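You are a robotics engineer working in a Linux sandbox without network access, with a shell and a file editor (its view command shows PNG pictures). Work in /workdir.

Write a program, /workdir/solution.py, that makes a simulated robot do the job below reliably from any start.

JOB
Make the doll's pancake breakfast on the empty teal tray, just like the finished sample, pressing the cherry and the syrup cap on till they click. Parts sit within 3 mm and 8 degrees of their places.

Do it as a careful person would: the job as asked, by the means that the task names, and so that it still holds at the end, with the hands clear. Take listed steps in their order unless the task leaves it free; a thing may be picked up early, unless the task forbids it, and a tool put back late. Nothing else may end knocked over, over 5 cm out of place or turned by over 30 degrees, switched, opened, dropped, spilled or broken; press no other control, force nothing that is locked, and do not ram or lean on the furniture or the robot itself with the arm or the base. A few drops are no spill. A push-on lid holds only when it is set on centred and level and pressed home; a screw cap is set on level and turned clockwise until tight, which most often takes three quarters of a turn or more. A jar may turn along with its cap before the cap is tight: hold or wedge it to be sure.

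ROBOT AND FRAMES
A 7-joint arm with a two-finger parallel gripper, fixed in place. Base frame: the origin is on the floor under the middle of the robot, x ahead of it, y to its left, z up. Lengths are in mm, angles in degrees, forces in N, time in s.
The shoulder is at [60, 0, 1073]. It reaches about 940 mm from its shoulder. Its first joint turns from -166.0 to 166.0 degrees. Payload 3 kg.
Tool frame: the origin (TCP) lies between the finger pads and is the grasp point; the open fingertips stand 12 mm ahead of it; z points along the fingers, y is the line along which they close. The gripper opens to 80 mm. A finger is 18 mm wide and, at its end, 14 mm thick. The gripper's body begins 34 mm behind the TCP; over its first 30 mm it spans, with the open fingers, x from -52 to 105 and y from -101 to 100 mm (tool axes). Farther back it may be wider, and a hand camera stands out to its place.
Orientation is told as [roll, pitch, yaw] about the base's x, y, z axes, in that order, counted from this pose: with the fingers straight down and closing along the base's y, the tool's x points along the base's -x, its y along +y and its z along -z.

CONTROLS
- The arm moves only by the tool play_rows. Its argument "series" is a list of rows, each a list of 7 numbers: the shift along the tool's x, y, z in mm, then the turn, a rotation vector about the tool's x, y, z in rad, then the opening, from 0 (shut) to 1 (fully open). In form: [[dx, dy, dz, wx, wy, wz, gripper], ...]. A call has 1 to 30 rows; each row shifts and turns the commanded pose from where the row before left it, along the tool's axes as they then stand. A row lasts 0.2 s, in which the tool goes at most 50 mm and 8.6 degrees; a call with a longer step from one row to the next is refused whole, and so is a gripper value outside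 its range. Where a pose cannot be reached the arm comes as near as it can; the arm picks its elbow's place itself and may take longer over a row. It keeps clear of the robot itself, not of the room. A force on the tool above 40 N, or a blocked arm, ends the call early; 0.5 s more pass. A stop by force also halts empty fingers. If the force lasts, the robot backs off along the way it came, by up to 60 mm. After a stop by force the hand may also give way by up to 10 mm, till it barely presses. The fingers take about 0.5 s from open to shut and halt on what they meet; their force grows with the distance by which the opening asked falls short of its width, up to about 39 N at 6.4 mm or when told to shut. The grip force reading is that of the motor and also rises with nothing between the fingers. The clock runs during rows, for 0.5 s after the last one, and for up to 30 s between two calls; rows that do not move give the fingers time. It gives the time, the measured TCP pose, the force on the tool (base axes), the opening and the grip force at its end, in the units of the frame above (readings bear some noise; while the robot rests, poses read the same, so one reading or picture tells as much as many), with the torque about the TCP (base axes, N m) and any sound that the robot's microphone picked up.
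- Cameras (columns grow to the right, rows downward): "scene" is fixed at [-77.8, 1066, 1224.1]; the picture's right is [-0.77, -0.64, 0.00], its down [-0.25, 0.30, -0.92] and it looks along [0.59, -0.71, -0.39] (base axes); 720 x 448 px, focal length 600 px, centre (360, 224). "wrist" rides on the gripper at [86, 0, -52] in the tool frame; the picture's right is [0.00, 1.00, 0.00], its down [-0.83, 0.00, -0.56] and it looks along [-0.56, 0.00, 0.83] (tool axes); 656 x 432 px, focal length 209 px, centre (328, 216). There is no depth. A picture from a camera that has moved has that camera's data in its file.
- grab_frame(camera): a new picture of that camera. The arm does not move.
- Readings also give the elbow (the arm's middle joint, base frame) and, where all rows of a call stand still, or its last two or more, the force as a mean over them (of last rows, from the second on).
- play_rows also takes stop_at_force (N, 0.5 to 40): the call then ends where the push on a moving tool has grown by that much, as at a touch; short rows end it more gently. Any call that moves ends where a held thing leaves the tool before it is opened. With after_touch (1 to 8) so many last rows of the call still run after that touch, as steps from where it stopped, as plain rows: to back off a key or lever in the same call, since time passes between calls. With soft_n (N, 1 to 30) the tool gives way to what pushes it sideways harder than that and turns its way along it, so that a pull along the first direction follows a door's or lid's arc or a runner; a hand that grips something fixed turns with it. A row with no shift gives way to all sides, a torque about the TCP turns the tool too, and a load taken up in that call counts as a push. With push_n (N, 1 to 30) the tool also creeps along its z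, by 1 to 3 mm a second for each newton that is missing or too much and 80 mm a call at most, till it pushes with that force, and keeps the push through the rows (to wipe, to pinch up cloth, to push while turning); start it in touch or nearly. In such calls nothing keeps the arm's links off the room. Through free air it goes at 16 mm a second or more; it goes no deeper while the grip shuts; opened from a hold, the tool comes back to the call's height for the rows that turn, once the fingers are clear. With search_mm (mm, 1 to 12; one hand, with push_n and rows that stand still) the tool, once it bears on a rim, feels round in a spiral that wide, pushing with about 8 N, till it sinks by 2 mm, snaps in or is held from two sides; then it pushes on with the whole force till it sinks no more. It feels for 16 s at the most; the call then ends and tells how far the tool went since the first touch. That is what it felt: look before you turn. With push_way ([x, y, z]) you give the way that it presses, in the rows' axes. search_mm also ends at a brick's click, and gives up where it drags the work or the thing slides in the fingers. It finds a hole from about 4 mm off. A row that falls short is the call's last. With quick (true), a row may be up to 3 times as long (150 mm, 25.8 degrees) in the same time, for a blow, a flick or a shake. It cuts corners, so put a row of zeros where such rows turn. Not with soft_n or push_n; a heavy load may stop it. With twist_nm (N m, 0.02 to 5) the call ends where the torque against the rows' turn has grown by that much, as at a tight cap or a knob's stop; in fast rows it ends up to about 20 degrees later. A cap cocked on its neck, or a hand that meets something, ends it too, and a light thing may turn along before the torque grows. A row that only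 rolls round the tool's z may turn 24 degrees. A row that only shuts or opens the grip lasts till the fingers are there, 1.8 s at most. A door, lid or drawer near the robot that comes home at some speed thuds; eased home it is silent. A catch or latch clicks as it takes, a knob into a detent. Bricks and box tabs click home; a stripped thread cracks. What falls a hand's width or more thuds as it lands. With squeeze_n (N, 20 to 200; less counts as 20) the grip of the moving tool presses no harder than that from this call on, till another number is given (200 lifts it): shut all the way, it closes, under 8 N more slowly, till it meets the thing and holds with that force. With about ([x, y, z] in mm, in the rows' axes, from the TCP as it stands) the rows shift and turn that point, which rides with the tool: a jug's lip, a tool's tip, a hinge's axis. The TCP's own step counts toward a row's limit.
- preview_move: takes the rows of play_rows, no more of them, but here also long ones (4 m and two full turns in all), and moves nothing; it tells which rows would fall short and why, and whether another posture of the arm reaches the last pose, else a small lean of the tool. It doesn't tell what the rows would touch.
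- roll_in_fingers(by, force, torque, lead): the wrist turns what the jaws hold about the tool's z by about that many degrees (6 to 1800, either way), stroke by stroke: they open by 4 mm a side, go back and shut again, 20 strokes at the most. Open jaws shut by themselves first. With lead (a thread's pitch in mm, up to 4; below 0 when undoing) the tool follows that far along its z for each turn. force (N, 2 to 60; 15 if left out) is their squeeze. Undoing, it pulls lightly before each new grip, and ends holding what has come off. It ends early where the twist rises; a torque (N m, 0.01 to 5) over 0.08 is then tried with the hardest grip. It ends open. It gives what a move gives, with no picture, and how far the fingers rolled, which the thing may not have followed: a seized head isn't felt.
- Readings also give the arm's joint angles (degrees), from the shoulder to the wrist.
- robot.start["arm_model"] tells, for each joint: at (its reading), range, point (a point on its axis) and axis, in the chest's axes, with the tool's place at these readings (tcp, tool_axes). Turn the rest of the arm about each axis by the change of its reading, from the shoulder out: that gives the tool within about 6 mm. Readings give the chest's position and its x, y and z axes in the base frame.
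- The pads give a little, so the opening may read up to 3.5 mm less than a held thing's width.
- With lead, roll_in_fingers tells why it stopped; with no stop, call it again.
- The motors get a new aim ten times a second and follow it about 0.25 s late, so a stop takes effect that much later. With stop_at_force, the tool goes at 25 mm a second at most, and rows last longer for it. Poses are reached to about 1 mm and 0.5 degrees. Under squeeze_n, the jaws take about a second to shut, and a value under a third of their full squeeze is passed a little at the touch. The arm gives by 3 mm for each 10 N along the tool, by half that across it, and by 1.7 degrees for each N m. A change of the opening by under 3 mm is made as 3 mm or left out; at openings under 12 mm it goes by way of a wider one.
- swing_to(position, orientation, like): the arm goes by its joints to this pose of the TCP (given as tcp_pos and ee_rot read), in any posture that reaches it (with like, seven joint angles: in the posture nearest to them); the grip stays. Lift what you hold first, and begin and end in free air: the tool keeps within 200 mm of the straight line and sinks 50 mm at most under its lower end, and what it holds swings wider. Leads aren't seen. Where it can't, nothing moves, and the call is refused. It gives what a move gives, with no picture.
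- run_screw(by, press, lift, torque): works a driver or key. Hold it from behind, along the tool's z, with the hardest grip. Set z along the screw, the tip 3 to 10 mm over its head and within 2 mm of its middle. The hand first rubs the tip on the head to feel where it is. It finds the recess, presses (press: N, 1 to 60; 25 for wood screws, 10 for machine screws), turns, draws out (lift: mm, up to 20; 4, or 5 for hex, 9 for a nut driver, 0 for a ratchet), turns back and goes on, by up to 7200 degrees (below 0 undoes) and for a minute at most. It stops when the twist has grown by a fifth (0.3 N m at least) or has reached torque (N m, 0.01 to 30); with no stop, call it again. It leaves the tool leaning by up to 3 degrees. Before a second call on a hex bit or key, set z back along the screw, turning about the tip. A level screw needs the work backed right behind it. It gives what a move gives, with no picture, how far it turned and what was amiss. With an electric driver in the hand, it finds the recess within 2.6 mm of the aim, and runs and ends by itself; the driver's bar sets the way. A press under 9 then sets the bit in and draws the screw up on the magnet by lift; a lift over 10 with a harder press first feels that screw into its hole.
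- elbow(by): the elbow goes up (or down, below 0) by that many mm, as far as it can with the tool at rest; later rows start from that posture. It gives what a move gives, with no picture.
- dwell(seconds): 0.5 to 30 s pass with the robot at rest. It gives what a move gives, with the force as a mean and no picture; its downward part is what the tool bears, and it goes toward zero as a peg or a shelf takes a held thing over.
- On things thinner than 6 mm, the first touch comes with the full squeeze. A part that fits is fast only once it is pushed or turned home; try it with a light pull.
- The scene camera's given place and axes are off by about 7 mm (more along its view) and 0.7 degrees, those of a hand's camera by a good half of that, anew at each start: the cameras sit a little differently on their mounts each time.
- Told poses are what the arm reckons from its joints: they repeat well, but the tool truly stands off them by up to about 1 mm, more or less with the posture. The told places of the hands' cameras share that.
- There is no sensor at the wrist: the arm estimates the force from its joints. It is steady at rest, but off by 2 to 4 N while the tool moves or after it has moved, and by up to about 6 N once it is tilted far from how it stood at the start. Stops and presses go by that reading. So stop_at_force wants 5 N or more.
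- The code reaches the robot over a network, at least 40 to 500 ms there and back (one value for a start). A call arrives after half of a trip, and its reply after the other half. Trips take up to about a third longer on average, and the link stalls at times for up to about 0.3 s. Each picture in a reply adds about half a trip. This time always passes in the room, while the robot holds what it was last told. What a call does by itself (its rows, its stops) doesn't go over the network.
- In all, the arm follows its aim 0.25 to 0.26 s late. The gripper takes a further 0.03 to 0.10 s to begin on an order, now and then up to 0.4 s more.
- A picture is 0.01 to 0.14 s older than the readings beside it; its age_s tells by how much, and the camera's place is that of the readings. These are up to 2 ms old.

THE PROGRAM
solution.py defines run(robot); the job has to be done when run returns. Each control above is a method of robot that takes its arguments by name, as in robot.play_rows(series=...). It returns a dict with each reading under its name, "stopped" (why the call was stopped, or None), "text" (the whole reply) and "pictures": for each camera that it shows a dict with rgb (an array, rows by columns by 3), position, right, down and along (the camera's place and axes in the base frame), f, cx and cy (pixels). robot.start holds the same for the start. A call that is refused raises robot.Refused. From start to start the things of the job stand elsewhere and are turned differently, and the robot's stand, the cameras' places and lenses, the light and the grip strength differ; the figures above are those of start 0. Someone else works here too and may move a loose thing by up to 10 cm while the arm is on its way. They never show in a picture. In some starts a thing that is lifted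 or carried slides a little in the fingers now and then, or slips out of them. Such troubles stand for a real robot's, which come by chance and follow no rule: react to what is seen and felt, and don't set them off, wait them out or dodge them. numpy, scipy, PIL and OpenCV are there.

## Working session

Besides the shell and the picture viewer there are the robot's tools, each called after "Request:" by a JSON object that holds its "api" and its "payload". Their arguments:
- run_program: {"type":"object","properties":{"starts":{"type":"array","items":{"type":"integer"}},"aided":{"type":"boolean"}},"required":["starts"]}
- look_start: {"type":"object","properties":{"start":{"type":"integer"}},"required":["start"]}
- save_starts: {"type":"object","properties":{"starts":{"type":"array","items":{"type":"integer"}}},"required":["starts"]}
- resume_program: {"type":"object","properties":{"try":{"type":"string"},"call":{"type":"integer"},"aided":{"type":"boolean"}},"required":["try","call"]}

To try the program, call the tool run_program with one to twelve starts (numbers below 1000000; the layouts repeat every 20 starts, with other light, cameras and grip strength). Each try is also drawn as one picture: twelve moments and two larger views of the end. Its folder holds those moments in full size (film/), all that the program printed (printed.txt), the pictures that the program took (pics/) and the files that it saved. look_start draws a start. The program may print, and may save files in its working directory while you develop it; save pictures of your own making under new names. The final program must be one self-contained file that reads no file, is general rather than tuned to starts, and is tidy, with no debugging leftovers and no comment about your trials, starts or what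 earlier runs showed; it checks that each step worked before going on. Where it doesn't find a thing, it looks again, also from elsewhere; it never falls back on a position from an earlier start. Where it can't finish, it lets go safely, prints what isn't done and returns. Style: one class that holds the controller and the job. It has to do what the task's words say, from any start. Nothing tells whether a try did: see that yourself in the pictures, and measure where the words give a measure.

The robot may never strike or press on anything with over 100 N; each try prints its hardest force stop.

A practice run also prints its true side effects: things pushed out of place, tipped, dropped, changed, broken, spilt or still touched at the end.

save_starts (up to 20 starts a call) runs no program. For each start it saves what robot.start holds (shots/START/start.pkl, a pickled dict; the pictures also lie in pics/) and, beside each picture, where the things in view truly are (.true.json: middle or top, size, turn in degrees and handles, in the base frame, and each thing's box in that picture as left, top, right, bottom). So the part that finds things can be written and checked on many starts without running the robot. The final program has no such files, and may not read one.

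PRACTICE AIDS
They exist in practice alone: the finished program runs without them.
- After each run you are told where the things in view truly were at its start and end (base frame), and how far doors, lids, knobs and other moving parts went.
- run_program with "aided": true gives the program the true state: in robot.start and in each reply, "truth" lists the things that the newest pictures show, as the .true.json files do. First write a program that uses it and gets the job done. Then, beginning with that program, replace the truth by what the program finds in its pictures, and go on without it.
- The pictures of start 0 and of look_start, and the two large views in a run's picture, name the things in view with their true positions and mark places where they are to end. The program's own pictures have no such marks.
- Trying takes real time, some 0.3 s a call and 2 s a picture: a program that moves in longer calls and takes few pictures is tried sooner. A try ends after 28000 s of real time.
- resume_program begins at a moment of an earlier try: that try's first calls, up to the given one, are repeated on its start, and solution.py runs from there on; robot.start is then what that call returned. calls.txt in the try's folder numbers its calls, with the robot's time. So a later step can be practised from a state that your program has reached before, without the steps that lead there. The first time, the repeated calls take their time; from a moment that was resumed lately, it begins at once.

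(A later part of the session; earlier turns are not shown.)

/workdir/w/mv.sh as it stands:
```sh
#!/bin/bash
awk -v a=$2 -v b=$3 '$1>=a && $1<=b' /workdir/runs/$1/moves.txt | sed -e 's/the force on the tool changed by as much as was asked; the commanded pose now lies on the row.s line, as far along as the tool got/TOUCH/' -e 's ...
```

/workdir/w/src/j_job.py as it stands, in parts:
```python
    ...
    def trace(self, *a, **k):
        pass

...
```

Request:
{"api": "run_program", "payload": {"starts": [2000,2021,2042,2063,2084,2105,2126,2147,2168,2189,2210,2231], "aided": true}}

```text
start 2000: the program ran to its end; ended at 672 s after 404 calls; force stops 0; side effects: none; picture: runs/023_start2000/film.png
truly, at the start (base frame, mm): doll breakfast tray middle [558.0, 474.0, 799.0], turned -45.0 degrees; large foam pancake middle [490.0, 646.0, 764.0], turned -106.0 degrees; large foam pancake middle [628.0, 289.0, 764.0], turned -2.0 degrees; medium foam pancake middle [815.0, 321.0, 764.0], turned -119.0 degrees; medium foam pancake middle [374.0, 487.0, 764.0], turned -23.0 degrees; small foam pancake middle [683.0, 366.0, 764.0], turned -90.0 degrees; small foam pancake middle [488.0, 303.0, 764.0], turned -147.0 degrees; foam cream swirl middle [431.0, 390.0, 765.0], turned 100.0 degrees; toy strawberry middle [404.0, 432.0, 770.0], turned 134.0 degrees; toy strawberry middle [450.0, 563.0, 770.0], turned -163.0 degrees; toy strawberry middle [762.0, 129.0, 770.0], turned 131.0 degrees; doll egg cup middle [678.0, 230.0, 770.0], turned 130.0 degrees; toy egg middle [591.0, 235.0, 771.0], turned -69.0 degrees; toy juice tumbler middle [862.0, 215.0, 776.0], turned 95.0 degrees; toy syrup bottle middle [535.0, 343.0, 781.0], turned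 75.0 degrees; toy cherry middle [309.0, 511.0, 768.0], turned 112.0 degrees
truly, at the end (base frame, mm): doll breakfast tray middle [558.0, 474.0, 799.0], turned -45.0 degrees; large foam pancake middle [519.0, 513.0, 777.0], turned -134.0 degrees; large foam pancake middle [520.0, 513.0, 785.0], turned 46.0 degrees; medium foam pancake middle [520.0, 513.0, 793.0], turned -123.0 degrees; medium foam pancake middle [519.0, 513.0, 801.0], turned -10.0 degrees; small foam pancake middle [519.0, 513.0, 817.0], turned -51.0 degrees; small foam pancake middle [520.0, 513.0, 809.0], turned -108.0 degrees; foam cream swirl middle [520.0, 513.0, 826.0], turned -157.0 degrees; toy strawberry middle [536.0, 435.0, 781.0], turned -96.0 degrees; toy strawberry middle [587.0, 384.0, 781.0], turned 22.0 degrees; toy strawberry middle [562.0, 409.0, 781.0], turned 7.0 degrees; doll egg cup middle [595.0, 441.0, 779.0], turned -166.0 degrees; toy egg middle [595.0, 440.0, 791.0], turned -165.0 degrees; toy juice tumbler middle [645.0, 443.0, 785.0], turned -108.0 degrees; toy syrup bottle middle [599.0, 491.0, 790.0], turned -41.0 degrees; toy cherry middle [519.0, 513.0, 840.0], turned 131.0 degrees
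the cream slid in the fingers
The breakfast is made.
JUDGE [] 1.5 t=672 pics=104

start 2021: the program ran to its end; ended at 758 s after 393 calls; force stops 0; side effects: none; picture: runs/023_start2021/film.png
truly, at the start (base frame, mm): doll breakfast tray middle [417.0, 545.0, 799.0], turned -45.0 degrees; large foam pancake middle [295.0, 659.0, 764.0], turned -52.0 degrees; large foam pancake middle [641.0, 364.0, 764.0], turned 105.0 degrees; medium foam pancake middle [672.0, 239.0, 764.0], turned -117.0 degrees; medium foam pancake middle [197.0, 562.0, 764.0], turned -46.0 degrees; small foam pancake middle [571.0, 410.0, 764.0], turned -38.0 degrees; small foam pancake middle [395.0, 398.0, 764.0], turned -35.0 degrees; foam cream swirl middle [271.0, 523.0, 765.0], turned 102.0 degrees; toy strawberry middle [522.0, 424.0, 770.0], turned 130.0 degrees; toy strawberry middle [415.0, 345.0, 770.0], turned 28.0 degrees; toy strawberry middle [471.0, 396.0, 770.0], turned -63.0 degrees; doll egg cup middle [592.0, 218.0, 770.0], turned 21.0 degrees; toy egg middle [379.0, 449.0, 771.0], turned 67.0 degrees; toy juice tumbler middle [315.0, 456.0, 776.0], turned 128.0 degrees; toy syrup bottle middle [716.0, 296.0, 781.0], turned -10.0 degrees; toy cherry middle [115.0, 632.0, 768.0], turned -72.0 degrees
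truly, at the end (base frame, mm): doll breakfast tray middle [417.0, 545.0, 799.0], turned -45.0 degrees; large foam pancake middle [378.0, 584.0, 777.0], turned -40.0 degrees; large foam pancake middle [378.0, 584.0, 785.0], turned 158.0 degrees; medium foam pancake middle [378.0, 584.0, 793.0], turned -57.0 degrees; medium foam pancake middle [378.0, 584.0, 801.0], turned -47.0 degrees; small foam pancake middle [378.0, 584.0, 809.0], turned 5.0 degrees; small foam pancake middle [378.0, 583.0, 817.0], turned -13.0 degrees; foam cream swirl middle [378.0, 583.0, 826.0], turned 130.0 degrees; toy strawberry middle [421.0, 481.0, 781.0], turned -34.0 degrees; toy strawberry middle [446.0, 456.0, 781.0], turned -111.0 degrees; toy strawberry middle [394.0, 506.0, 781.0], turned 75.0 degrees; doll egg cup middle [453.0, 512.0, 779.0], turned 162.0 degrees; toy egg middle [454.0, 512.0, 791.0], turned -35.0 degrees; toy juice tumbler middle [505.0, 514.0, 785.0], turned 5.0 degrees; toy syrup bottle middle [456.0, 562.0, 790.0], turned -44.0 degrees; toy cherry middle [378.0, 584.0, 840.0], turned -76.0 degrees
The breakfast is made.
JUDGE [] 1.2 t=757 pics=100

start 2042: the program ran to its end; ended at 597 s after 380 calls; force stops 0; side effects: none; picture: runs/023_start2042/film.png
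truly, at the start (base frame, mm): doll breakfast tray middle [488.0, 332.0, 799.0], turned -45.0 degrees; large foam pancake middle [361.0, 435.0, 764.0], turned -46.0 degrees; large foam pancake middle [701.0, 56.0, 764.0], turned -134.0 degrees; medium foam pancake middle [767.0, 104.0, 764.0], turned -141.0 degrees; medium foam pancake middle [305.0, 315.0, 764.0], turned -75.0 degrees; small foam pancake middle [548.0, 163.0, 764.0], turned 120.0 degrees; small foam pancake middle [433.0, 185.0, 764.0], turned -110.0 degrees; foam cream swirl middle [377.0, 297.0, 765.0], turned 64.0 degrees; toy strawberry middle [378.0, 222.0, 770.0], turned 109.0 degrees; toy strawberry middle [597.0, 139.0, 770.0], turned -43.0 degrees; toy strawberry middle [426.0, 256.0, 770.0], turned -138.0 degrees; doll egg cup middle [636.0, 70.0, 770.0], turned 134.0 degrees; toy egg middle [557.0, 43.0, 771.0], turned -128.0 degrees; toy juice tumbler middle [713.0, 181.0, 776.0], turned -150.0 degrees; toy syrup bottle middle [798.0, 13.0, 781.0], turned -165.0 degrees; toy cherry middle [186.0, 378.0, 768.0], turned -124.0 degrees
truly, at the end (base frame, mm): doll breakfast tray middle [486.0, 333.0, 799.0], turned -45.0 degrees; large foam pancake middle [447.0, 373.0, 785.0], turned -22.0 degrees; large foam pancake middle [448.0, 372.0, 777.0], turned -75.0 degrees; medium foam pancake middle [447.0, 373.0, 801.0], turned -76.0 degrees; medium foam pancake middle [448.0, 373.0, 793.0], turned -45.0 degrees; small foam pancake middle [447.0, 372.0, 809.0], turned 177.0 degrees; small foam pancake middle [447.0, 372.0, 817.0], turned -44.0 degrees; foam cream swirl middle [447.0, 372.0, 826.0], turned 125.0 degrees; toy strawberry middle [464.0, 294.0, 781.0], turned -118.0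 degrees; toy strawberry middle [490.0, 269.0, 781.0], turned -121.0 degrees; toy strawberry middle [515.0, 244.0, 781.0], turned 89.0 degrees; doll egg cup middle [523.0, 299.0, 779.0], turned 120.0 degrees; toy egg middle [523.0, 299.0, 791.0], turned 150.0 degrees; toy juice tumbler middle [574.0, 302.0, 785.0], turned 135.0 degrees; toy syrup bottle middle [525.0, 350.0, 790.0], turned -45.0 degrees; toy cherry middle [448.0, 372.0, 840.0], turned -121.0 degrees
The breakfast is made.
JUDGE [] 1.4 t=597 pics=100

start 2063: the program ran to its end; ended at 1377 s after 640 calls; force stops 0; side effects: none; picture: runs/023_start2063/film.png
truly, at the start (base frame, mm): doll breakfast tray middle [419.0, 478.0, 799.0], turned -46.0 degrees; large foam pancake middle [285.0, 582.0, 764.0], turned -32.0 degrees; large foam pancake middle [423.0, 299.0, 764.0], turned -25.0 degrees; medium foam pancake middle [578.0, 301.0, 764.0], turned 26.0 degrees; medium foam pancake middle [267.0, 406.0, 764.0], turned 121.0 degrees; small foam pancake middle [701.0, 285.0, 764.0], turned 53.0 degrees; small foam pancake middle [506.0, 323.0, 764.0], turned -132.0 degrees; foam cream swirl middle [351.0, 321.0, 765.0], turned -43.0 degrees; toy strawberry middle [198.0, 461.0, 770.0], turned -90.0 degrees; toy strawberry middle [350.0, 623.0, 770.0], turned -168.0 degrees; toy strawberry middle [556.0, 370.0, 770.0], turned 124.0 degrees; doll egg cup middle [568.0, 145.0, 770.0], turned 90.0 degrees; toy egg middle [716.0, 124.0, 771.0], turned -124.0 degrees; toy juice tumbler middle [493.0, 231.0, 776.0], turned 53.0 degrees; toy syrup bottle middle [645.0, 262.0, 781.0], turned -19.0 degrees; toy cherry middle [335.0, 413.0, 768.0], turned -26.0 degrees
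truly, at the end (base frame, mm): doll breakfast tray middle [419.0, 478.0, 799.0], turned -46.0 degrees; large foam pancake middle [381.0, 518.0, 777.0], turned -26.0 degrees; large foam pancake middle [381.0, 519.0, 785.0], turned 78.0 degrees; medium foam pancake middle [381.0, 518.0, 801.0], turned 87.0 degrees; medium foam pancake middle [381.0, 518.0, 793.0], turned 136.0 degrees; small foam pancake middle [381.0, 518.0, 817.0], turned 114.0 degrees; small foam pancake middle [381.0, 518.0, 809.0], turned -94.0 degrees; foam cream swirl middle [381.0, 518.0, 826.0], turned 75.0 degrees; toy strawberry middle [421.0, 414.0, 781.0], turned 109.0 degrees; toy strawberry middle [446.0, 388.0, 781.0], turned 60.0 degrees; toy strawberry middle [396.0, 440.0, 781.0], turned -90.0 degrees; doll egg cup middle [455.0, 444.0, 779.0], turned 156.0 degrees; toy egg middle [392.0, 663.0, 767.0], turned -101.0 degrees; toy juice tumbler middle [506.0, 445.0, 785.0], turned -34.0 degrees; toy syrup bottle middle [459.0, 495.0, 790.0], turned -47.0 degrees; toy cherry middle [381.0, 518.0, 840.0], turned 19.0 degrees
the syrup bottle does not show clearly
the egg slipped out
no egg was found
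the large pancake slid in the fingers
the cream slid in the fingers
the fingers missed the egg
the fingers missed the egg
the fingers missed the egg
the egg is not where it was seen
no egg was found
Not done: egg
JUDGE ['egg 230 t95'] 229.7 t=1376 pics=202

start 2084: the program ran to its end; ended at 679 s after 380 calls; force stops 0; side effects: none; picture: runs/023_start2084/film.png
truly, at the start (base frame, mm): doll breakfast tray middle [382.0, 439.0, 799.0], turned -45.0 degrees; large foam pancake middle [300.0, 583.0, 764.0], turned -30.0 degrees; large foam pancake middle [619.0, 46.0, 764.0], turned 35.0 degrees; medium foam pancake middle [377.0, 229.0, 764.0], turned 138.0 degrees; medium foam pancake middle [213.0, 505.0, 764.0], turned 54.0 degrees; small foam pancake middle [517.0, 331.0, 764.0], turned -69.0 degrees; small foam pancake middle [446.0, 172.0, 764.0], turned 36.0 degrees; foam cream swirl middle [198.0, 384.0, 765.0], turned -79.0 degrees; toy strawberry middle [453.0, 271.0, 770.0], turned -35.0 degrees; toy strawberry middle [273.0, 309.0, 770.0], turned 145.0 degrees; toy strawberry middle [253.0, 409.0, 770.0], turned 52.0 degrees; doll egg cup middle [650.0, 258.0, 770.0], turned -177.0 degrees; toy egg middle [683.0, 182.0, 771.0], turned 34.0 degrees; toy juice tumbler middle [547.0, 203.0, 776.0], turned 3.0 degrees; toy syrup bottle middle [678.0, 92.0, 781.0], turned -76.0 degrees; toy cherry middle [145.0, 482.0, 768.0], turned -87.0 degrees
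truly, at the end (base frame, mm): doll breakfast tray middle [382.0, 439.0, 799.0], turned -45.0 degrees; large foam pancake middle [342.0, 478.0, 777.0], turned 2.0 degrees; large foam pancake middle [343.0, 478.0, 785.0], turned 102.0 degrees; medium foam pancake middle [343.0, 477.0, 801.0], turned -168.0 degrees; medium foam pancake middle [343.0, 478.0, 793.0], turned 57.0 degrees; small foam pancake middle [343.0, 478.0, 817.0], turned -16.0 degrees; small foam pancake middle [343.0, 477.0, 809.0], turned 90.0 degrees; foam cream swirl middle [343.0, 478.0, 826.0], turned -74.0 degrees; toy strawberry middle [360.0, 400.0, 781.0], turned 114.0 degrees; toy strawberry middle [385.0, 375.0, 781.0], turned -2.0 degrees; toy strawberry middle [411.0, 349.0, 781.0], turned -103.0 degrees; doll egg cup middle [418.0, 405.0, 779.0], turned 143.0 degrees; toy egg middle [419.0, 405.0, 791.0], turned -59.0 degrees; toy juice tumbler middle [470.0, 407.0, 785.0], turned -80.0 degrees; toy syrup bottle middle [422.0, 457.0, 790.0], turned -44.0 degrees; toy cherry middle [343.0, 478.0, 840.0], turned -87.0 degrees
The breakfast is made.
JUDGE [] 1.2 t=678 pics=100

start 2105: the program ran to its end; ended at 817 s after 421 calls; force stops 0; side effects: none; picture: runs/023_start2105/film.png
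truly, at the start (base frame, mm): doll breakfast tray middle [577.0, 457.0, 799.0], turned -45.0 degrees; large foam pancake middle [454.0, 404.0, 764.0], turned -66.0 degrees; large foam pancake middle [584.0, 254.0, 764.0], turned -50.0 degrees; medium foam pancake middle [722.0, 197.0, 764.0], turned -125.0 degrees; medium foam pancake middle [436.0, 549.0, 764.0], turned 0.0 degrees; small foam pancake middle [876.0, 252.0, 764.0], turned -84.0 degrees; small foam pancake middle [816.0, 76.0, 764.0], turned -14.0 degrees; foam cream swirl middle [486.0, 614.0, 765.0], turned -72.0 degrees; toy strawberry middle [497.0, 304.0, 770.0], turned 166.0 degrees; toy strawberry middle [687.0, 354.0, 770.0], turned -28.0 degrees; toy strawberry middle [544.0, 340.0, 770.0], turned -31.0 degrees; doll egg cup middle [853.0, 163.0, 770.0], turned 121.0 degrees; toy egg middle [715.0, 281.0, 771.0], turned 80.0 degrees; toy juice tumbler middle [758.0, 113.0, 776.0], turned 179.0 degrees; toy syrup bottle middle [648.0, 321.0, 781.0], turned -91.0 degrees; toy cherry middle [407.0, 473.0, 768.0], turned 34.0 degrees
truly, at the end (base frame, mm): doll breakfast tray middle [577.0, 457.0, 799.0], turned -45.0 degrees; large foam pancake middle [538.0, 496.0, 785.0], turned -29.0 degrees; large foam pancake middle [538.0, 496.0, 777.0], turned 5.0 degrees; medium foam pancake middle [538.0, 496.0, 801.0], turned -76.0 degrees; medium foam pancake middle [538.0, 496.0, 793.0], turned 12.0 degrees; small foam pancake middle [538.0, 496.0, 817.0], turned -126.0 degrees; small foam pancake middle [538.0, 496.0, 809.0], turned 59.0 degrees; foam cream swirl middle [538.0, 496.0, 826.0], turned -6.0 degrees; toy strawberry middle [606.0, 367.0, 781.0], turned -22.0 degrees; toy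 strawberry middle [555.0, 418.0, 781.0], turned 111.0 degrees; toy strawberry middle [581.0, 392.0, 781.0], turned -164.0 degrees; doll egg cup middle [613.0, 424.0, 779.0], turned -113.0 degrees; toy egg middle [614.0, 424.0, 791.0], turned -22.0 degrees; toy juice tumbler middle [665.0, 427.0, 785.0], turned 95.0 degrees; toy syrup bottle middle [617.0, 475.0, 790.0], turned -45.0 degrees; toy cherry middle [538.0, 496.0, 840.0], turned 87.0 degrees
something stands too near the tumbler
the strawberry does not show clearly
the cream slid in the fingers
The breakfast is made.
JUDGE [] 1.2 t=817 pics=108

start 2126: the program ran to its end; ended at 810 s after 386 calls; force stops 0; side effects: none; picture: runs/023_start2126/film.png
truly, at the start (base frame, mm): doll breakfast tray middle [577.0, 470.0, 799.0], turned -45.0 degrees; large foam pancake middle [417.0, 555.0, 764.0], turned -45.0 degrees; large foam pancake middle [748.0, 187.0, 764.0], turned -45.0 degrees; medium foam pancake middle [766.0, 279.0, 764.0], turned -114.0 degrees; medium foam pancake middle [415.0, 409.0, 764.0], turned -44.0 degrees; small foam pancake middle [878.0, 243.0, 764.0], turned 39.0 degrees; small foam pancake middle [689.0, 338.0, 764.0], turned -99.0 degrees; foam cream swirl middle [517.0, 370.0, 765.0], turned 55.0 degrees; toy strawberry middle [642.0, 290.0, 770.0], turned -8.0 degrees; toy strawberry middle [510.0, 600.0, 770.0], turned -14.0 degrees; toy strawberry middle [683.0, 227.0, 770.0], turned -44.0 degrees; doll egg cup middle [535.0, 273.0, 770.0], turned 32.0 degrees; toy egg middle [483.0, 284.0, 771.0], turned 101.0 degrees; toy juice tumbler middle [896.0, 181.0, 776.0], turned -34.0 degrees; toy syrup bottle middle [700.0, 149.0, 781.0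], turned -168.0 degrees; toy cherry middle [464.0, 619.0, 768.0], turned -171.0 degrees
truly, at the end (base frame, mm): doll breakfast tray middle [577.0, 471.0, 799.0], turned -45.0 degrees; large foam pancake middle [538.0, 509.0, 785.0], turned -19.0 degrees; large foam pancake middle [538.0, 509.0, 777.0], turned 21.0 degrees; medium foam pancake middle [538.0, 509.0, 793.0], turned -53.0 degrees; medium foam pancake middle [538.0, 509.0, 801.0], turned -14.0 degrees; small foam pancake middle [538.0, 509.0, 809.0], turned -11.0 degrees; small foam pancake middle [538.0, 509.0, 817.0], turned -44.0 degrees; foam cream swirl middle [538.0, 509.0, 826.0], turned 101.0 degrees; toy strawberry middle [555.0, 431.0, 781.0], turned 137.0 degrees; toy strawberry middle [607.0, 380.0, 781.0], turned 156.0 degrees; toy strawberry middle [581.0, 406.0, 781.0], turned -163.0 degrees; doll egg cup middle [615.0, 437.0, 779.0], turned -15.0 degrees; toy egg middle [614.0, 437.0, 791.0], turned -12.0 degrees; toy juice tumbler middle [664.0, 439.0, 785.0], turned 72.0 degrees; toy syrup bottle middle [616.0, 487.0, 790.0], turned -45.0 degrees; toy cherry middle [538.0, 509.0, 840.0], turned -102.0 degrees
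The breakfast is made.
JUDGE [] 1.6 t=810 pics=100

start 2147: the program ran to its end; ended at 645 s after 385 calls; force stops 0; side effects: none; picture: runs/023_start2147/film.png
truly, at the start (base frame, mm): doll breakfast tray middle [453.0, 438.0, 799.0], turned -45.0 degrees; large foam pancake middle [335.0, 557.0, 764.0], turned -88.0 degrees; large foam pancake middle [426.0, 300.0, 764.0], turned -48.0 degrees; medium foam pancake middle [672.0, 228.0, 764.0], turned 20.0 degrees; medium foam pancake middle [258.0, 471.0, 764.0], turned -38.0 degrees; small foam pancake middle [762.0, 186.0, 764.0], turned -21.0 degrees; small foam pancake middle [587.0, 127.0, 764.0], turned 70.0 degrees; foam cream swirl middle [368.0, 369.0, 765.0], turned -38.0 degrees; toy strawberry middle [561.0, 184.0, 770.0], turned 46.0 degrees; toy strawberry middle [494.0, 202.0, 770.0], turned 15.0 degrees; toy strawberry middle [546.0, 273.0, 770.0], turned 42.0 degrees; doll egg cup middle [305.0, 366.0, 770.0], turned 56.0 degrees; toy egg middle [471.0, 242.0, 771.0], turned -92.0 degrees; toy juice tumbler middle [621.0, 340.0, 776.0], turned -151.0 degrees; toy syrup bottle middle [636.0, 86.0, 781.0], turned -54.0 degrees; toy cherry middle [413.0, 601.0, 768.0], turned 111.0 degrees
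truly, at the end (base frame, mm): doll breakfast tray middle [452.0, 439.0, 799.0], turned -45.0 degrees; large foam pancake middle [413.0, 478.0, 777.0], turned -71.0 degrees; large foam pancake middle [413.0, 477.0, 785.0], turned -19.0 degrees; medium foam pancake middle [413.0, 477.0, 793.0], turned 83.0 degrees; medium foam pancake middle [414.0, 478.0, 801.0], turned -27.0 degrees; small foam pancake middle [413.0, 477.0, 817.0], turned 44.0 degrees; small foam pancake middle [414.0, 478.0, 809.0], turned 133.0 degrees; foam cream swirl middle [413.0, 477.0, 826.0], turned 16.0 degrees; toy strawberry middle [481.0, 348.0, 781.0], turned -76.0 degrees; toy strawberry middle [456.0, 375.0, 781.0], turned -137.0 degrees; toy strawberry middle [430.0, 400.0, 781.0], turned -164.0 degrees; doll egg cup middle [489.0, 405.0, 779.0], turned 163.0 degrees; toy egg middle [489.0, 405.0, 791.0], turned 161.0 degrees; toy juice tumbler middle [540.0, 408.0, 785.0], turned 119.0 degrees; toy syrup bottle middle [492.0, 456.0, 790.0], turned -50.0 degrees; toy cherry middle [413.0, 477.0, 840.0], turned 37.0 degrees
the strawberry does not show clearly
The breakfast is made.
JUDGE [] 1.3 t=645 pics=102

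start 2168: the program ran to its end; ended at 713 s after 437 calls; force stops 0; side effects: none; picture: runs/023_start2168/film.png
truly, at the start (base frame, mm): doll breakfast tray middle [495.0, 389.0, 799.0], turned -42.0 degrees; large foam pancake middle [392.0, 544.0, 764.0], turned -73.0 degrees; large foam pancake middle [516.0, 191.0, 764.0], turned -45.0 degrees; medium foam pancake middle [755.0, 125.0, 764.0], turned -148.0 degrees; medium foam pancake middle [275.0, 418.0, 764.0], turned -6.0 degrees; small foam pancake middle [698.0, 189.0, 764.0], turned -152.0 degrees; small foam pancake middle [768.0, 228.0, 764.0], turned 156.0 degrees; foam cream swirl middle [472.0, 239.0, 765.0], turned 109.0 degrees; toy strawberry middle [585.0, 279.0, 770.0], turned -48.0 degrees; toy strawberry middle [656.0, 284.0, 770.0], turned 36.0 degrees; toy strawberry middle [381.0, 267.0, 770.0], turned -179.0 degrees; doll egg cup middle [638.0, 34.0, 770.0], turned -48.0 degrees; toy egg middle [415.0, 333.0, 771.0], turned 73.0 degrees; toy juice tumbler middle [725.0, 52.0, 776.0], turned -42.0 degrees; toy syrup bottle middle [582.0, 166.0, 781.0], turned -157.0 degrees; toy cherry middle [359.0, 319.0, 768.0], turned -165.0 degrees
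truly, at the end (base frame, mm): doll breakfast tray middle [495.0, 389.0, 799.0], turned -42.0 degrees; large foam pancake middle [455.0, 426.0, 785.0], turned -37.0 degrees; large foam pancake middle [454.0, 426.0, 777.0], turned 16.0 degrees; medium foam pancake middle [454.0, 426.0, 793.0], turned -74.0 degrees; medium foam pancake middle [454.0, 426.0, 801.0], turned 19.0 degrees; small foam pancake middle [454.0, 426.0, 809.0], turned -81.0 degrees; small foam pancake middle [454.0, 426.0, 817.0], turned -129.0 degrees; foam cream swirl middle [455.0, 427.0, 826.0], turned 130.0 degrees; toy strawberry middle [502.0, 324.0, 781.0], turned 152.0 degrees; toy strawberry middle [529.0, 300.0, 781.0], turned -95.0 degrees; toy strawberry middle [475.0, 349.0, 781.0], turned -38.0 degrees; doll egg cup middle [533.0, 358.0, 779.0], turned 33.0 degrees; toy egg middle [533.0, 358.0, 791.0], turned -28.0 degrees; toy juice tumbler middle [585.0, 363.0, 785.0], turned -101.0 degrees; toy syrup bottle middle [533.0, 407.0, 790.0], turned -42.0 degrees; toy cherry middle [454.0, 426.0, 840.0], turned -127.0 degrees
the cream slid in the fingers
The breakfast is made.
JUDGE [] 1.5 t=712 pics=106

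start 2189: the program ran to its end; ended at 635 s after 386 calls; force stops 0; side effects: none; picture: runs/023_start2189/film.png
truly, at the start (base frame, mm): doll breakfast tray middle [488.0, 403.0, 799.0], turned -45.0 degrees; large foam pancake middle [300.0, 430.0, 764.0], turned -65.0 degrees; large foam pancake middle [810.0, 163.0, 764.0], turned -72.0 degrees; medium foam pancake middle [616.0, 254.0, 764.0], turned 43.0 degrees; medium foam pancake middle [375.0, 281.0, 764.0], turned -102.0 degrees; small foam pancake middle [722.0, 41.0, 764.0], turned 147.0 degrees; small foam pancake middle [474.0, 213.0, 764.0], turned 19.0 degrees; foam cream swirl middle [351.0, 365.0, 765.0], turned -83.0 degrees; toy strawberry middle [539.0, 192.0, 770.0], turned -136.0 degrees; toy strawberry middle [446.0, 295.0, 770.0], turned -20.0 degrees; toy strawberry middle [649.0, 216.0, 770.0], turned -22.0 degrees; doll egg cup middle [594.0, 105.0, 770.0], turned -23.0 degrees; toy egg middle [661.0, 131.0, 771.0], turned 67.0 degrees; toy juice tumbler middle [593.0, 193.0, 776.0], turned -134.0 degrees; toy syrup bottle middle [693.0, 266.0, 781.0], turned 64.0 degrees; toy cherry middle [184.0, 523.0, 768.0], turned 93.0 degrees
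truly, at the end (base frame, mm): doll breakfast tray middle [488.0, 403.0, 799.0], turned -45.0 degrees; large foam pancake middle [449.0, 442.0, 785.0], turned -43.0 degrees; large foam pancake middle [449.0, 442.0, 777.0], turned -7.0 degrees; medium foam pancake middle [449.0, 442.0, 801.0], turned 107.0 degrees; medium foam pancake middle [449.0, 442.0, 793.0], turned -66.0 degrees; small foam pancake middle [449.0, 442.0, 809.0], turned -136.0 degrees; small foam pancake middle [448.0, 442.0, 817.0], turned 76.0 degrees; foam cream swirl middle [449.0, 442.0, 826.0], turned -47.0 degrees; toy strawberry middle [492.0, 339.0, 781.0], turned 105.0 degrees; toy strawberry middle [517.0, 313.0, 781.0], turned -164.0 degrees; toy strawberry middle [466.0, 364.0, 781.0], turned 107.0 degrees; doll egg cup middle [524.0, 369.0, 779.0], turned -50.0 degrees; toy egg middle [525.0, 370.0, 791.0], turned -22.0 degrees; toy juice tumbler middle [576.0, 372.0, 785.0], turned 148.0 degrees; toy syrup bottle middle [527.0, 421.0, 790.0], turned -44.0 degrees; toy cherry middle [449.0, 442.0, 840.0], turned 96.0 degrees
The breakfast is made.
JUDGE [] 1.3 t=635 pics=100

start 2210: the program ran to its end; ended at 712 s after 441 calls; force stops 0; side effects: none; picture: runs/023_start2210/film.png
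truly, at the start (base frame, mm): doll breakfast tray middle [411.0, 406.0, 799.0], turned -46.0 degrees; large foam pancake middle [307.0, 527.0, 764.0], turned -125.0 degrees; large foam pancake middle [447.0, 202.0, 764.0], turned -19.0 degrees; medium foam pancake middle [608.0, 200.0, 764.0], turned -28.0 degrees; medium foam pancake middle [339.0, 309.0, 764.0], turned -66.0 degrees; small foam pancake middle [555.0, 124.0, 764.0], turned -70.0 degrees; small foam pancake middle [564.0, 324.0, 764.0], turned 91.0 degrees; foam cream swirl middle [237.0, 368.0, 765.0], turned 118.0 degrees; toy strawberry middle [295.0, 356.0, 770.0], turned -105.0 degrees; toy strawberry middle [417.0, 266.0, 770.0], turned 66.0 degrees; toy strawberry middle [256.0, 448.0, 770.0], turned 37.0 degrees; doll egg cup middle [747.0, 166.0, 770.0], turned 11.0 degrees; toy egg middle [475.0, 107.0, 771.0], turned -69.0 degrees; toy juice tumbler middle [668.0, 256.0, 776.0], turned -65.0 degrees; toy syrup bottle middle [545.0, 247.0, 781.0], turned 177.0 degrees; toy cherry middle [302.0, 258.0, 768.0], turned -48.0 degrees
truly, at the end (base frame, mm): doll breakfast tray middle [411.0, 406.0, 799.0], turned -46.0 degrees; large foam pancake middle [373.0, 445.0, 785.0], turned -109.0 degrees; large foam pancake middle [373.0, 446.0, 777.0], turned 21.0 degrees; medium foam pancake middle [372.0, 445.0, 793.0], turned 29.0 degrees; medium foam pancake middle [372.0, 446.0, 801.0], turned -15.0 degrees; small foam pancake middle [372.0, 446.0, 809.0], turned -12.0 degrees; small foam pancake middle [372.0, 445.0, 817.0], turned 123.0 degrees; foam cream swirl middle [372.0, 445.0, 826.0], turned -170.0 degrees; toy strawberry middle [414.0, 342.0, 781.0], turned 106.0 degrees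; toy strawberry middle [389.0, 368.0, 781.0], turned -153.0 degrees; toy strawberry middle [438.0, 316.0, 781.0], turned -110.0 degrees; doll egg cup middle [447.0, 372.0, 781.0], turned 87.0 degrees; toy egg middle [450.0, 369.0, 792.0], turned -158.0 degrees; toy juice tumbler middle [498.0, 374.0, 785.0], turned -148.0 degrees; toy syrup bottle middle [451.0, 422.0, 790.0], turned -43.0 degrees; toy cherry middle [372.0, 445.0, 840.0], turned -16.0 degrees
the cream slid in the fingers
The breakfast is made.
JUDGE ['egg cup 2 t15', 'egg 4 t15'] 3.9 t=712 pics=106

start 2231: the program ran to its end; ended at 657 s after 424 calls; force stops 0; side effects: none; picture: runs/023_start2231/film.png
truly, at the start (base frame, mm): doll breakfast tray middle [348.0, 463.0, 799.0], turned -44.0 degrees; large foam pancake middle [288.0, 623.0, 764.0], turned 139.0 degrees; large foam pancake middle [481.0, 208.0, 764.0], turned 123.0 degrees; medium foam pancake middle [565.0, 114.0, 764.0], turned 150.0 degrees; medium foam pancake middle [129.0, 473.0, 764.0], turned 131.0 degrees; small foam pancake middle [495.0, 366.0, 764.0], turned -34.0 degrees; small foam pancake middle [439.0, 330.0, 764.0], turned 47.0 degrees; foam cream swirl middle [310.0, 265.0, 765.0], turned 119.0 degrees; toy strawberry middle [240.0, 383.0, 770.0], turned 165.0 degrees; toy strawberry middle [388.0, 285.0, 770.0], turned -93.0 degrees; toy strawberry middle [306.0, 373.0, 770.0], turned 36.0 degrees; doll egg cup middle [546.0, 187.0, 770.0], turned -125.0 degrees; toy egg middle [498.0, 276.0, 771.0], turned 168.0 degrees; toy juice tumbler middle [567.0, 321.0, 776.0], turned 103.0 degrees; toy syrup bottle middle [468.0, 134.0, 781.0], turned 126.0 degrees; toy cherry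 middle [196.0, 437.0, 768.0], turned 6.0 degrees
truly, at the end (base frame, mm): doll breakfast tray middle [347.0, 463.0, 799.0], turned -44.0 degrees; large foam pancake middle [308.0, 502.0, 785.0], turned 164.0 degrees; large foam pancake middle [308.0, 502.0, 777.0], turned 154.0 degrees; medium foam pancake middle [308.0, 501.0, 793.0], turned -136.0 degrees; medium foam pancake middle [307.0, 502.0, 801.0], turned 135.0 degrees; small foam pancake middle [308.0, 502.0, 817.0], turned 5.0 degrees; small foam pancake middle [308.0, 501.0, 809.0], turned 75.0 degrees; foam cream swirl middle [308.0, 501.0, 826.0], turned 157.0 degrees; toy strawberry middle [351.0, 399.0, 781.0], turned 14.0 degrees; toy strawberry middle [326.0, 424.0, 781.0], turned 54.0 degrees; toy strawberry middle [377.0, 374.0, 781.0], turned -70.0 degrees; doll egg cup middle [384.0, 430.0, 779.0], turned 17.0 degrees; toy egg middle [384.0, 429.0, 791.0], turned 59.0 degrees; toy juice tumbler middle [436.0, 433.0, 785.0], turned 15.0 degrees; toy syrup bottle middle [386.0, 480.0, 790.0], turned -43.0 degrees; toy cherry middle [308.0, 501.0, 840.0], turned 42.0 degrees
the bottle's label faces the wrong way
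the fingers missed the large pancake
the large pancake is not where it was seen
The breakfast is made.
JUDGE [] 1.2 t=657 pics=110
```

```bash
cd /workdir/runs; grep -n -B6 -A2 "egg slipped" 023_start2063/trace.txt | cut -c1-220; grep -n -A9 "grasp kind=egg cup" 023_start2210/trace.txt | cut -c1-220;  grep -A8 "grasp kind=egg at" 023_start2210/trace.txt | cut -c1-220; grep -h felt 023*/trace.txt
```

```text
48-[199 p60 t424] down left=5.46 clicked=False
49-[202 p60 t429] down left=1.46 clicked=False
50-[206 p61 t434] check off=[-0.2,0.6,-0.0] score=0.44 marks=118 clicked=False
51-[206 p61 t434] grasp kind=egg at=[715.2,123.6,759.6] score=0.93 room=50.00 att=(55.67,0)
52-[212 p63 t443] near foot=[715.5,123.8,759.7] kind=egg scores=(1.00,1.00)
53-[217 p64 t450] picked yaw=None foot=[0.1,0.0,20.5] seen=(-0.12,0.80) w=14.00
54:[219 p64 t455] trouble text=the egg slipped out
55-[240 p74 t501] survey cpu=28.41 n=9 samples=([-343.7,-49.7,3.7]) clutter=58 loose=((medium p,1.00,[-52,-160]),(medium p,1.00,[239,-8]),(large pa,1.00,[133,-121]),(syrup ca,1.00,[272,-135]),(large pa,0.99,[-167,-26]),(
56-[265 p86 t570] survey cpu=30.87 n=9 samples=([-343.7,-49.7,3.7]) clutter=98 loose=((medium p,1.00,[-52,-160]),(medium p,1.00,[239,-8]),(large pa,1.00,[133,-121]),(syrup ca,1.00,[272,-135]),(small pa,1.00,[174,-44]),(s
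38:[146 p44 t272] grasp kind=egg cup at=[747.1,166.6,759.9] score=0.93 room=48.79 att=(58.63,0)
39-[153 p46 t283] near foot=[747.1,166.2,760.0] kind=egg cup scores=(0.90,1.00)
40-[158 p47 t290] picked yaw=None foot=[-0.1,0.0,20.3] seen=(-0.99,0.81) w=22.60
41-[162 p48 t297] hover step=egg cup plan={cost=-9.87 room=4.98 lift=0.00 attitude=(128.87,0)} tray=[-1.6,1.8,-0.6,0.1] marks=73 seen=(-0.65,0.48) slide=0.34
42-[165 p48 t302] down left=3.00 clicked=False
43-[169 p48 t308] down left=3.60 clicked=False
44-[173 p48 t314] down left=2.40 clicked=False
45-[177 p49 t318] check off=[1.3,-0.6,-0.0] score=0.38 marks=114 clicked=False
46-[177 p49 t318] grasp kind=egg at=[474.5,107.3,759.9] score=0.86 room=36.46 att=(59.52,0)
47-[183 p51 t326] near foot=[475.1,107.3,759.9] kind=egg scores=(1.00,1.00)
[177 p49 t318] grasp kind=egg at=[474.5,107.3,759.9] score=0.86 room=36.46 att=(59.52,0)
[183 p51 t326] near foot=[475.1,107.3,759.9] kind=egg scores=(1.00,1.00)
[188 p52 t334] picked yaw=None foot=[0.2,-0.0,20.8] seen=(-0.13,0.70) w=13.60
[191 p53 t342] hover step=egg plan={cost=-7.93 room=2.81 lift=3.00 attitude=(-36.00,0)} tray=[0.9,-0.7,-0.5,0.0] marks=99 seen=(0.63,0.77) slide=0.76
[194 p53 t347] down left=5.88 clicked=False
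[198 p54 t351] check off=[4.0,0.4,0.0] score=0.35 marks=127 clicked=False
[201 p55 t354] check off=[4.0,1.3,0.0] score=0.81 marks=188 clicked=False
[203 p56 t360] check off=[2.7,-0.3,-0.0] score=0.69 marks=174 clicked=False
[203 p56 t360] grasp kind=large pancake at=[446.7,202.9,760.0] score=1.00 room=40.96 att=(72.70,0)
[19 p8 t36] felt error=-0.70 touched=True
[19 p8 t43] felt error=-0.38 touched=True
[19 p8 t34] felt error=-0.11 touched=True
[19 p8 t41] felt error=-0.28 touched=True
[19 p8 t40] felt error=-1.21 touched=True
[19 p8 t42] felt error=-0.64 touched=True
[19 p8 t46] felt error=-0.47 touched=True
[19 p8 t38] felt error=-1.11 touched=True
[19 p8 t36] felt error=-1.16 touched=True
[19 p8 t36] felt error=-0.94 touched=True
[19 p8 t36] felt error=-0.39 touched=True
[19 p8 t34] felt error=0.40 touched=True
```

```bash
cd /workdir/w; ./mv.sh 023_start2063 213 221 260; echo; ./mv.sh 023_start2210 158 177 260; grep -h "hover step=egg cup" ../runs/023*/trace.txt | cut -c1-200
```

```text
213 2 444.9 [715.9,124.3,799.8] [-0.2,0.1,55.6] [-2.1,-0.5,1.2] 26.0 0.0 q -10.4 
214 6 6.0 446.9 [715.8,124.4,784.7] [-0.2,0.1,55.6] [-2.3,-0.4,1.3] 26.0 0.1 q -10.0 
215 6 6.0 448.8 [715.6,124.6,780.4] [-0.2,0.1,55.6] [-0.3,-0.3,2.0] 26.0 0.0 q -9.9 
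216 3 450.4 [715.6,123.8,780.2] [0.0,-0.2,55.6] [-0.4,-0.9,0.6] 14.0 21.0 q -9.6 
218 4 452.6 [716.0,123.8,822.9] [0.0,-0.1,55.6] [-0.5,-0.6,1.8] 14.0 20.8 q -10.2 | egg [0.7,-0.5,8.9] tilt 1 yaw -124.0
219 29 455.4 [622.7,238.4,823.8] [0.0,-0.1,21.5] [-1.7,1.1,2.1] 0.0 16.2 q -16.6 stopped in row 11: the held thing left the tool; the commanded pose is now the measured one | egg [10.6,84.3,47.8] tilt 88 yaw -150.0
220 10 458.2 [622.5,237.8,879.8] [0.3,-0.1,-36.8] [-0.6,0.0,2.0] 0.0 16.1 q -28.8 
221 27 464.4 [141.7,642.0,911.0] [0.0,20.1,82.7] [-0.5,-1.4,0.9] 80.0 0.1 q 3.3 

159 5 292.4 [746.8,166.2,834.4] [0.0,-0.1,58.7] [-1.3,-0.5,-0.1] 22.6 19.0 q -12.9 | egg cup [0.1,-0.3,9.4] tilt 1 yaw 11.0
160 14 295.8 [446.6,371.6,834.4] [0.1,0.0,128.7] [-2.3,-0.9,-1.4] 22.6 19.1 q 4.0 | egg cup [0.7,0.0,9.4] tilt 1 yaw 81.0
161 3 297.1 [447.2,372.4,807.6] [0.1,0.1,128.7] [-0.2,-0.9,1.1] 22.6 19.3 q 3.8 | egg cup [0.2,0.4,9.6] tilt 1 yaw 81.0
163 4 298.7 [446.0,373.8,798.8] [0.1,0.1,128.7] [-1.4,-0.5,0.1] 22.6 19.2 q 3.8 | egg cup [0.6,0.5,9.8] tilt 1 yaw 81.0
164 9 6.0 300.7 [445.8,373.5,792.9] [0.1,0.0,128.7] [-0.6,-1.2,1.1] 22.6 19.2 q 3.8 stopped in row 7: TOUCH | egg cup [-0.1,0.9,8.9] tilt 3 yaw 82.0
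165 5 6.0 302.2 [446.8,372.9,791.7] [0.1,0.0,129.2] [-2.8,-0.6,0.3] 22.6 19.2 q 3.9 stopped in row 5: TOUCH | egg cup [-0.6,0.5,8.7] tilt 8 yaw 83.0
166 3 303.4 [447.1,373.0,795.6] [0.1,0.0,128.7] [-1.3,-0.6,0.2] 22.6 19.0 q 3.9 | egg cup [-0.7,0.8,8.6] tilt 8 yaw 83.0
167 3 304.6 [445.0,375.2,799.4] [0.1,0.0,128.7] [-2.6,-1.3,-0.7] 22.6 19.0 q 4.1 | egg cup [-0.5,0.9,8.4] tilt 8 yaw 83.0
168 10 6.0 307.0 [445.1,375.3,792.5] [0.1,0.0,128.7] [-1.9,-1.1,-1.1] 22.6 18.8 q 4.0 stopped in row 9: TOUCH | egg cup [-1.2,0.4,8.5] tilt 10 yaw 83.0
169 5 6.0 308.3 [445.2,375.2,792.3] [0.1,0.0,128.7] [-2.4,-1.0,0.0] 22.6 19.8 q 4.1 stopped in row 4: TOUCH | egg cup [-1.4,0.4,8.3] tilt 11 yaw 83.0
170 3 309.5 [445.0,374.9,796.2] [-0.3,-0.2,129.2] [-2.1,-0.5,-0.7] 22.6 18.7 q 4.5 | egg cup [-1.5,0.1,8.2] tilt 11 yaw 83.0
171 3 310.7 [446.1,372.8,799.2] [-0.3,-0.2,129.2] [-2.4,-0.7,-2.6] 22.6 19.2 q 4.6 | egg cup [-0.8,0.8,8.2] tilt 11 yaw 83.0
172 10 6.0 313.0 [446.2,372.5,791.4] [-0.3,-0.2,129.2] [-1.0,-1.3,0.4] 22.6 19.1 q 4.5 stopped in row 8: TOUCH | egg cup [-1.1,0.7,8.4] tilt 11 yaw 83.0
173 4 6.0 314.3 [446.7,372.7,791.1] [0.1,0.1,128.7] [-2.5,-0.1,-0.1] 22.6 19.2 q 4.2 stopped in row 4: TOUCH | egg cup [-1.3,1.1,8.1] tilt 12 yaw 83.0
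174 3 315.7 [446.7,372.7,791.1] [0.1,0.0,128.7] [-2.6,0.1,-0.5] 32.5 0.2 q 4.2 
175 4 317.1 [446.5,372.8,811.4] [0.1,0.0,128.7] [-1.4,-0.9,-0.9] 32.5 0.0 q 4.8 
176 3 318.3 [446.2,373.1,843.9] [0.1,0.0,128.7] [-1.5,-1.5,-1.4] 32.5 0.0 q 5.6 
[164 p48 t305] hover step=egg cup plan={cost=-9.94 room=5.07 lift=0.00 attitude=(129.37,0)} tray=[-1.4,1.2,-0.7,0.1] marks=58 seen=(0.28,0.58) slide=0.20
[164 p48 t348] hover step=egg cup plan={cost=-10.76 room=5.43 lift=0.00 attitude=(207.46,0)} tray=[0.1,0.4,0.1,0.8] marks=109 seen=(-0.28,0.80) slide=-0.02
[163 p48 t287] hover step=egg cup plan={cost=-11.10 room=4.88 lift=0.00 attitude=(27.79,0)} tray=[-0.3,0.2,0.1,-0.4] marks=113 seen=(0.24,0.84) slide=0.16
[192 p60 t412] hover step=egg cup plan={cost=-9.65 room=4.74 lift=0.00 attitude=(128.27,0)} tray=[-0.8,1.5,-0.9,0.0] marks=72 seen=(-0.10,0.44) slide=0.38
[164 p48 t320] hover step=egg cup plan={cost=-9.87 room=3.74 lift=0.00 attitude=(28.46,0)} tray=[-0.4,0.5,0.1,-0.1] marks=108 seen=(-0.17,0.94) slide=-0.18
[183 p52 t378] hover step=egg cup plan={cost=-12.17 room=6.27 lift=0.00 attitude=(-42.62,10)} tray=[-0.3,0.3,-0.1,0.1] marks=90 seen=(-0.16,0.84) slide=0.10
[164 p48 t378] hover step=egg cup plan={cost=-11.01 room=4.84 lift=0.00 attitude=(28.21,0)} tray=[0.5,0.8,-0.0,0.2] marks=101 seen=(-0.60,0.93) slide=-0.09
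[169 p50 t311] hover step=egg cup plan={cost=-10.18 room=4.87 lift=0.00 attitude=(208.29,0)} tray=[-0.1,0.2,0.1,0.2] marks=115 seen=(0.08,0.73) slide=0.27
[161 p48 t291] hover step=egg cup plan={cost=-9.13 room=4.28 lift=0.00 attitude=(131.86,0)} tray=[-1.6,1.2,-0.5,0.0] marks=75 seen=(-0.43,0.50) slide=-0.03
[171 p48 t315] hover step=egg cup plan={cost=-11.17 room=5.01 lift=0.00 attitude=(28.40,0)} tray=[-0.4,0.3,0.2,-0.3] marks=111 seen=(-0.75,0.97) slide=-0.35
[162 p48 t297] hover step=egg cup plan={cost=-9.87 room=4.98 lift=0.00 attitude=(128.87,0)} tray=[-1.6,1.8,-0.6,0.1] marks=73 seen=(-0.65,0.48) slide=0.34
[190 p54 t325] hover step=egg cup plan={cost=-10.65 room=5.33 lift=0.00 attitude=(207.89,0)} tray=[-0.3,-0.1,0.3,0.1] marks=114 seen=(0.06,0.67) slide=0.45
```

```bash
cd /workdir/runs; cat > ../w/hov.py <<'EOF'
import glob,re,collections,numpy as np,sys
S=collections.defaultdict(list)
for f in sum((glob.glob(f'/workdir/runs/{p}_*/trace.txt') for p in sys.argv[1:]),[]):
    n=0
    for l in open(f):
        m=re.search(r'tray pose=\[(.*?)\]',l)
        if m: yaw=eval(m.group(1))[3]; c,s=np.cos(np.radians(yaw)),np.sin(np.radians(yaw))
        m=re.search(r'hover step=(.*?) plan.*attitude=\((.*?)\)\} tray=\[(.*?)\] marks=(\d+)',l)
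        if m:
            a=eval(m.group(2)); t=eval(m.group(3)); k=m.group(1)
            if 'pancake' in k or k in('cream','cherry'): k='spindle'
            S[k,int(round((a[0]-yaw)/45)*45%360)].append((c*t[0]+s*t[1],-s*t[0]+c*t[1],t[2],t[3],int(m.group(4))))
np.set_printoptions(precision=1,suppress=True)
for k in sorted(S):
    v=np.array(S[k]); print(f'{k[0]:13s}{k[1]:4d} n={len(v):3d}',v.mean(0),v.std(0)[:4],np.abs(v[:,:2]).max(0))
EOF
python ../w/hov.py 023 021
cat > ../w/jumps.py <<'EOF'
import glob,re,numpy as np,sys
for f in sorted(sum((glob.glob(f'/workdir/runs/{p}_*/moves.txt') for p in sys.argv[1:]),[])):
    prev=None
    for l in open(f):
        m=re.search(r'\| (.*?) \[(.*?)\] tilt (\d+)',l)
        if not m: prev=None; continue
        p=np.array(eval(m.group(2))); w=l.split()
        if prev is not None and prev[0]==m.group(1) and w[2]=='None' and (np.abs(p-prev[1]).max()>1.9 or abs(int(m.group(3))-prev[2])>3) and np.abs(prev[1][:2]).max()<8:
            print(f.split('/')[3],w[0],'rows',w[1],m.group(1),prev[1],prev[2],'->',p,m.group(3))
        prev=(m.group(1),p,int(m.group(3)))
EOF
python ../w/jumps.py 023 021 017
```

```text
egg             0 n= 19 [ 0.5  0.2 -0.3  0.  95.5] [0.4 0.2 0.2 0.2] [1.2 0.6]
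egg cup         0 n=  1 [-0.4  0.  -0.1  0.1 90. ] [0. 0. 0. 0.] [0.4 0. ]
egg cup        90 n=  9 [ -0.3   0.1   0.1  -0.1 109.4] [0.2 0.4 0.1 0.2] [0.6 0.9]
egg cup       180 n=  6 [-1.9  0.  -0.5  0.1 71.5] [0.2 0.2 0.2 0.1] [2.4 0.5]
egg cup       270 n=  4 [ -0.2  -0.1   0.2   0.3 116.2] [0.1 0.3 0.1 0.3] [0.4 0.5]
spindle       135 n=  2 [  0.1  -0.1  -0.3   0.  165. ] [0.1 0.2 0.1 0. ] [0.1 0.3]
spindle       180 n=165 [ -0.1   0.   -0.3   0.  143.5] [0.3 0.2 0.1 0.1] [0.8 0.9]
strawberry      0 n= 39 [ 0.3  0.2 -0.2 -0.1 80.6] [0.2 0.2 0.2 0.2] [0.6 0.8]
strawberry    270 n= 20 [ -0.   -0.5  -0.1  -0.  117.2] [0.5 0.3 0.2 0.2] [1.3 0.9]
strawberry    315 n=  1 [-0.8 -0.2 -0.1  0.  53. ] [0. 0. 0. 0.] [0.8 0.2]
syrup bottle   45 n=  2 [  0.4   0.1  -0.2  -0.1 146. ] [0.1 0.  0.  0.1] [0.5 0.1]
syrup bottle   90 n= 10 [ -0.2   0.4  -0.1  -0.1 146.7] [0.1 0.1 0.2 0. ] [0.4 0.7]
syrup bottle  270 n= 10 [-0.2 -0.6 -0.  -0.1 91.7] [0.2 0.5 0.2 0.4] [0.6 1.1]
syrup cap      90 n= 20 [ -0.1   0.2  -0.2   0.  165.2] [0.3 0.3 0.1 0. ] [0.6 0.9]
tumbler         0 n=  3 [ -0.   -0.4   0.   -0.6 130.7] [0.3 0.2 0.2 0.4] [0.4 0.7]
tumbler        45 n= 17 [ 0.6 -0.2 -0.3 -0.2 66.8] [0.4 0.5 0.2 0.3] [1.6 1.2]
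017_start101 98 rows 23 strawberry [-0.5 -0.8  8. ] 0 -> [-0.7  1.1  8.4] 0
017_start143 78 rows 15 tumbler [1.  0.4 7.6] 0 -> [0.5 0.  7.7] 20
017_start143 81 rows 21 tumbler [0.4 0.  7.9] 20 -> [1.5 0.1 8.2] 0
017_start227 81 rows 18 tumbler [-0.2  0.2  8.5] 1 -> [1.8 0.2 8.5] 1
017_start227 103 rows 27 strawberry [-0.9  0.5  7.3] 0 -> [ 1.2 -1.1  8. ] 0
017_start227 146 rows 24 strawberry [-0.7 -0.1  7.1] 2 -> [1.6 0.5 6.9] 2
017_start227 188 rows 22 egg [-0.7  0.1  9.4] 2 -> [1.5 0.4 9.1] 2
021_start1058 242 rows 6 large pancake [-1.5  0.4  8.8] 1 -> [-1.5  1.2 12.4] 0
023_start2021 99 rows 23 strawberry [ 0.5 -1.   6.4] 1 -> [0.6 1.6 5.9] 1
023_start2042 138 rows 22 strawberry [ 3.4 -0.6  5.9] 2 -> [ 1.4 -0.4  6.5] 2
023_start2063 219 rows 29 egg [ 0.7 -0.5  8.9] 1 -> [10.6 84.3 47.8] 88
023_start2063 277 rows 9 large pancake [ 2.  -0.6  9.1] 1 -> [ 2.4  0.2 14.3] 2
023_start2063 281 rows 6 large pancake [ 2.5 -0.8 14.3] 2 -> [ 3.7 -6.1 64.4] 0
023_start2168 52 rows 20 syrup bottle [-1.7 -0.1 -1.2] 1 -> [ 0.5 -1.  -2.1] 1
023_start2168 139 rows 23 strawberry [-1.2  0.4  5.8] 0 -> [1.1 0.6 5.3] 0
```

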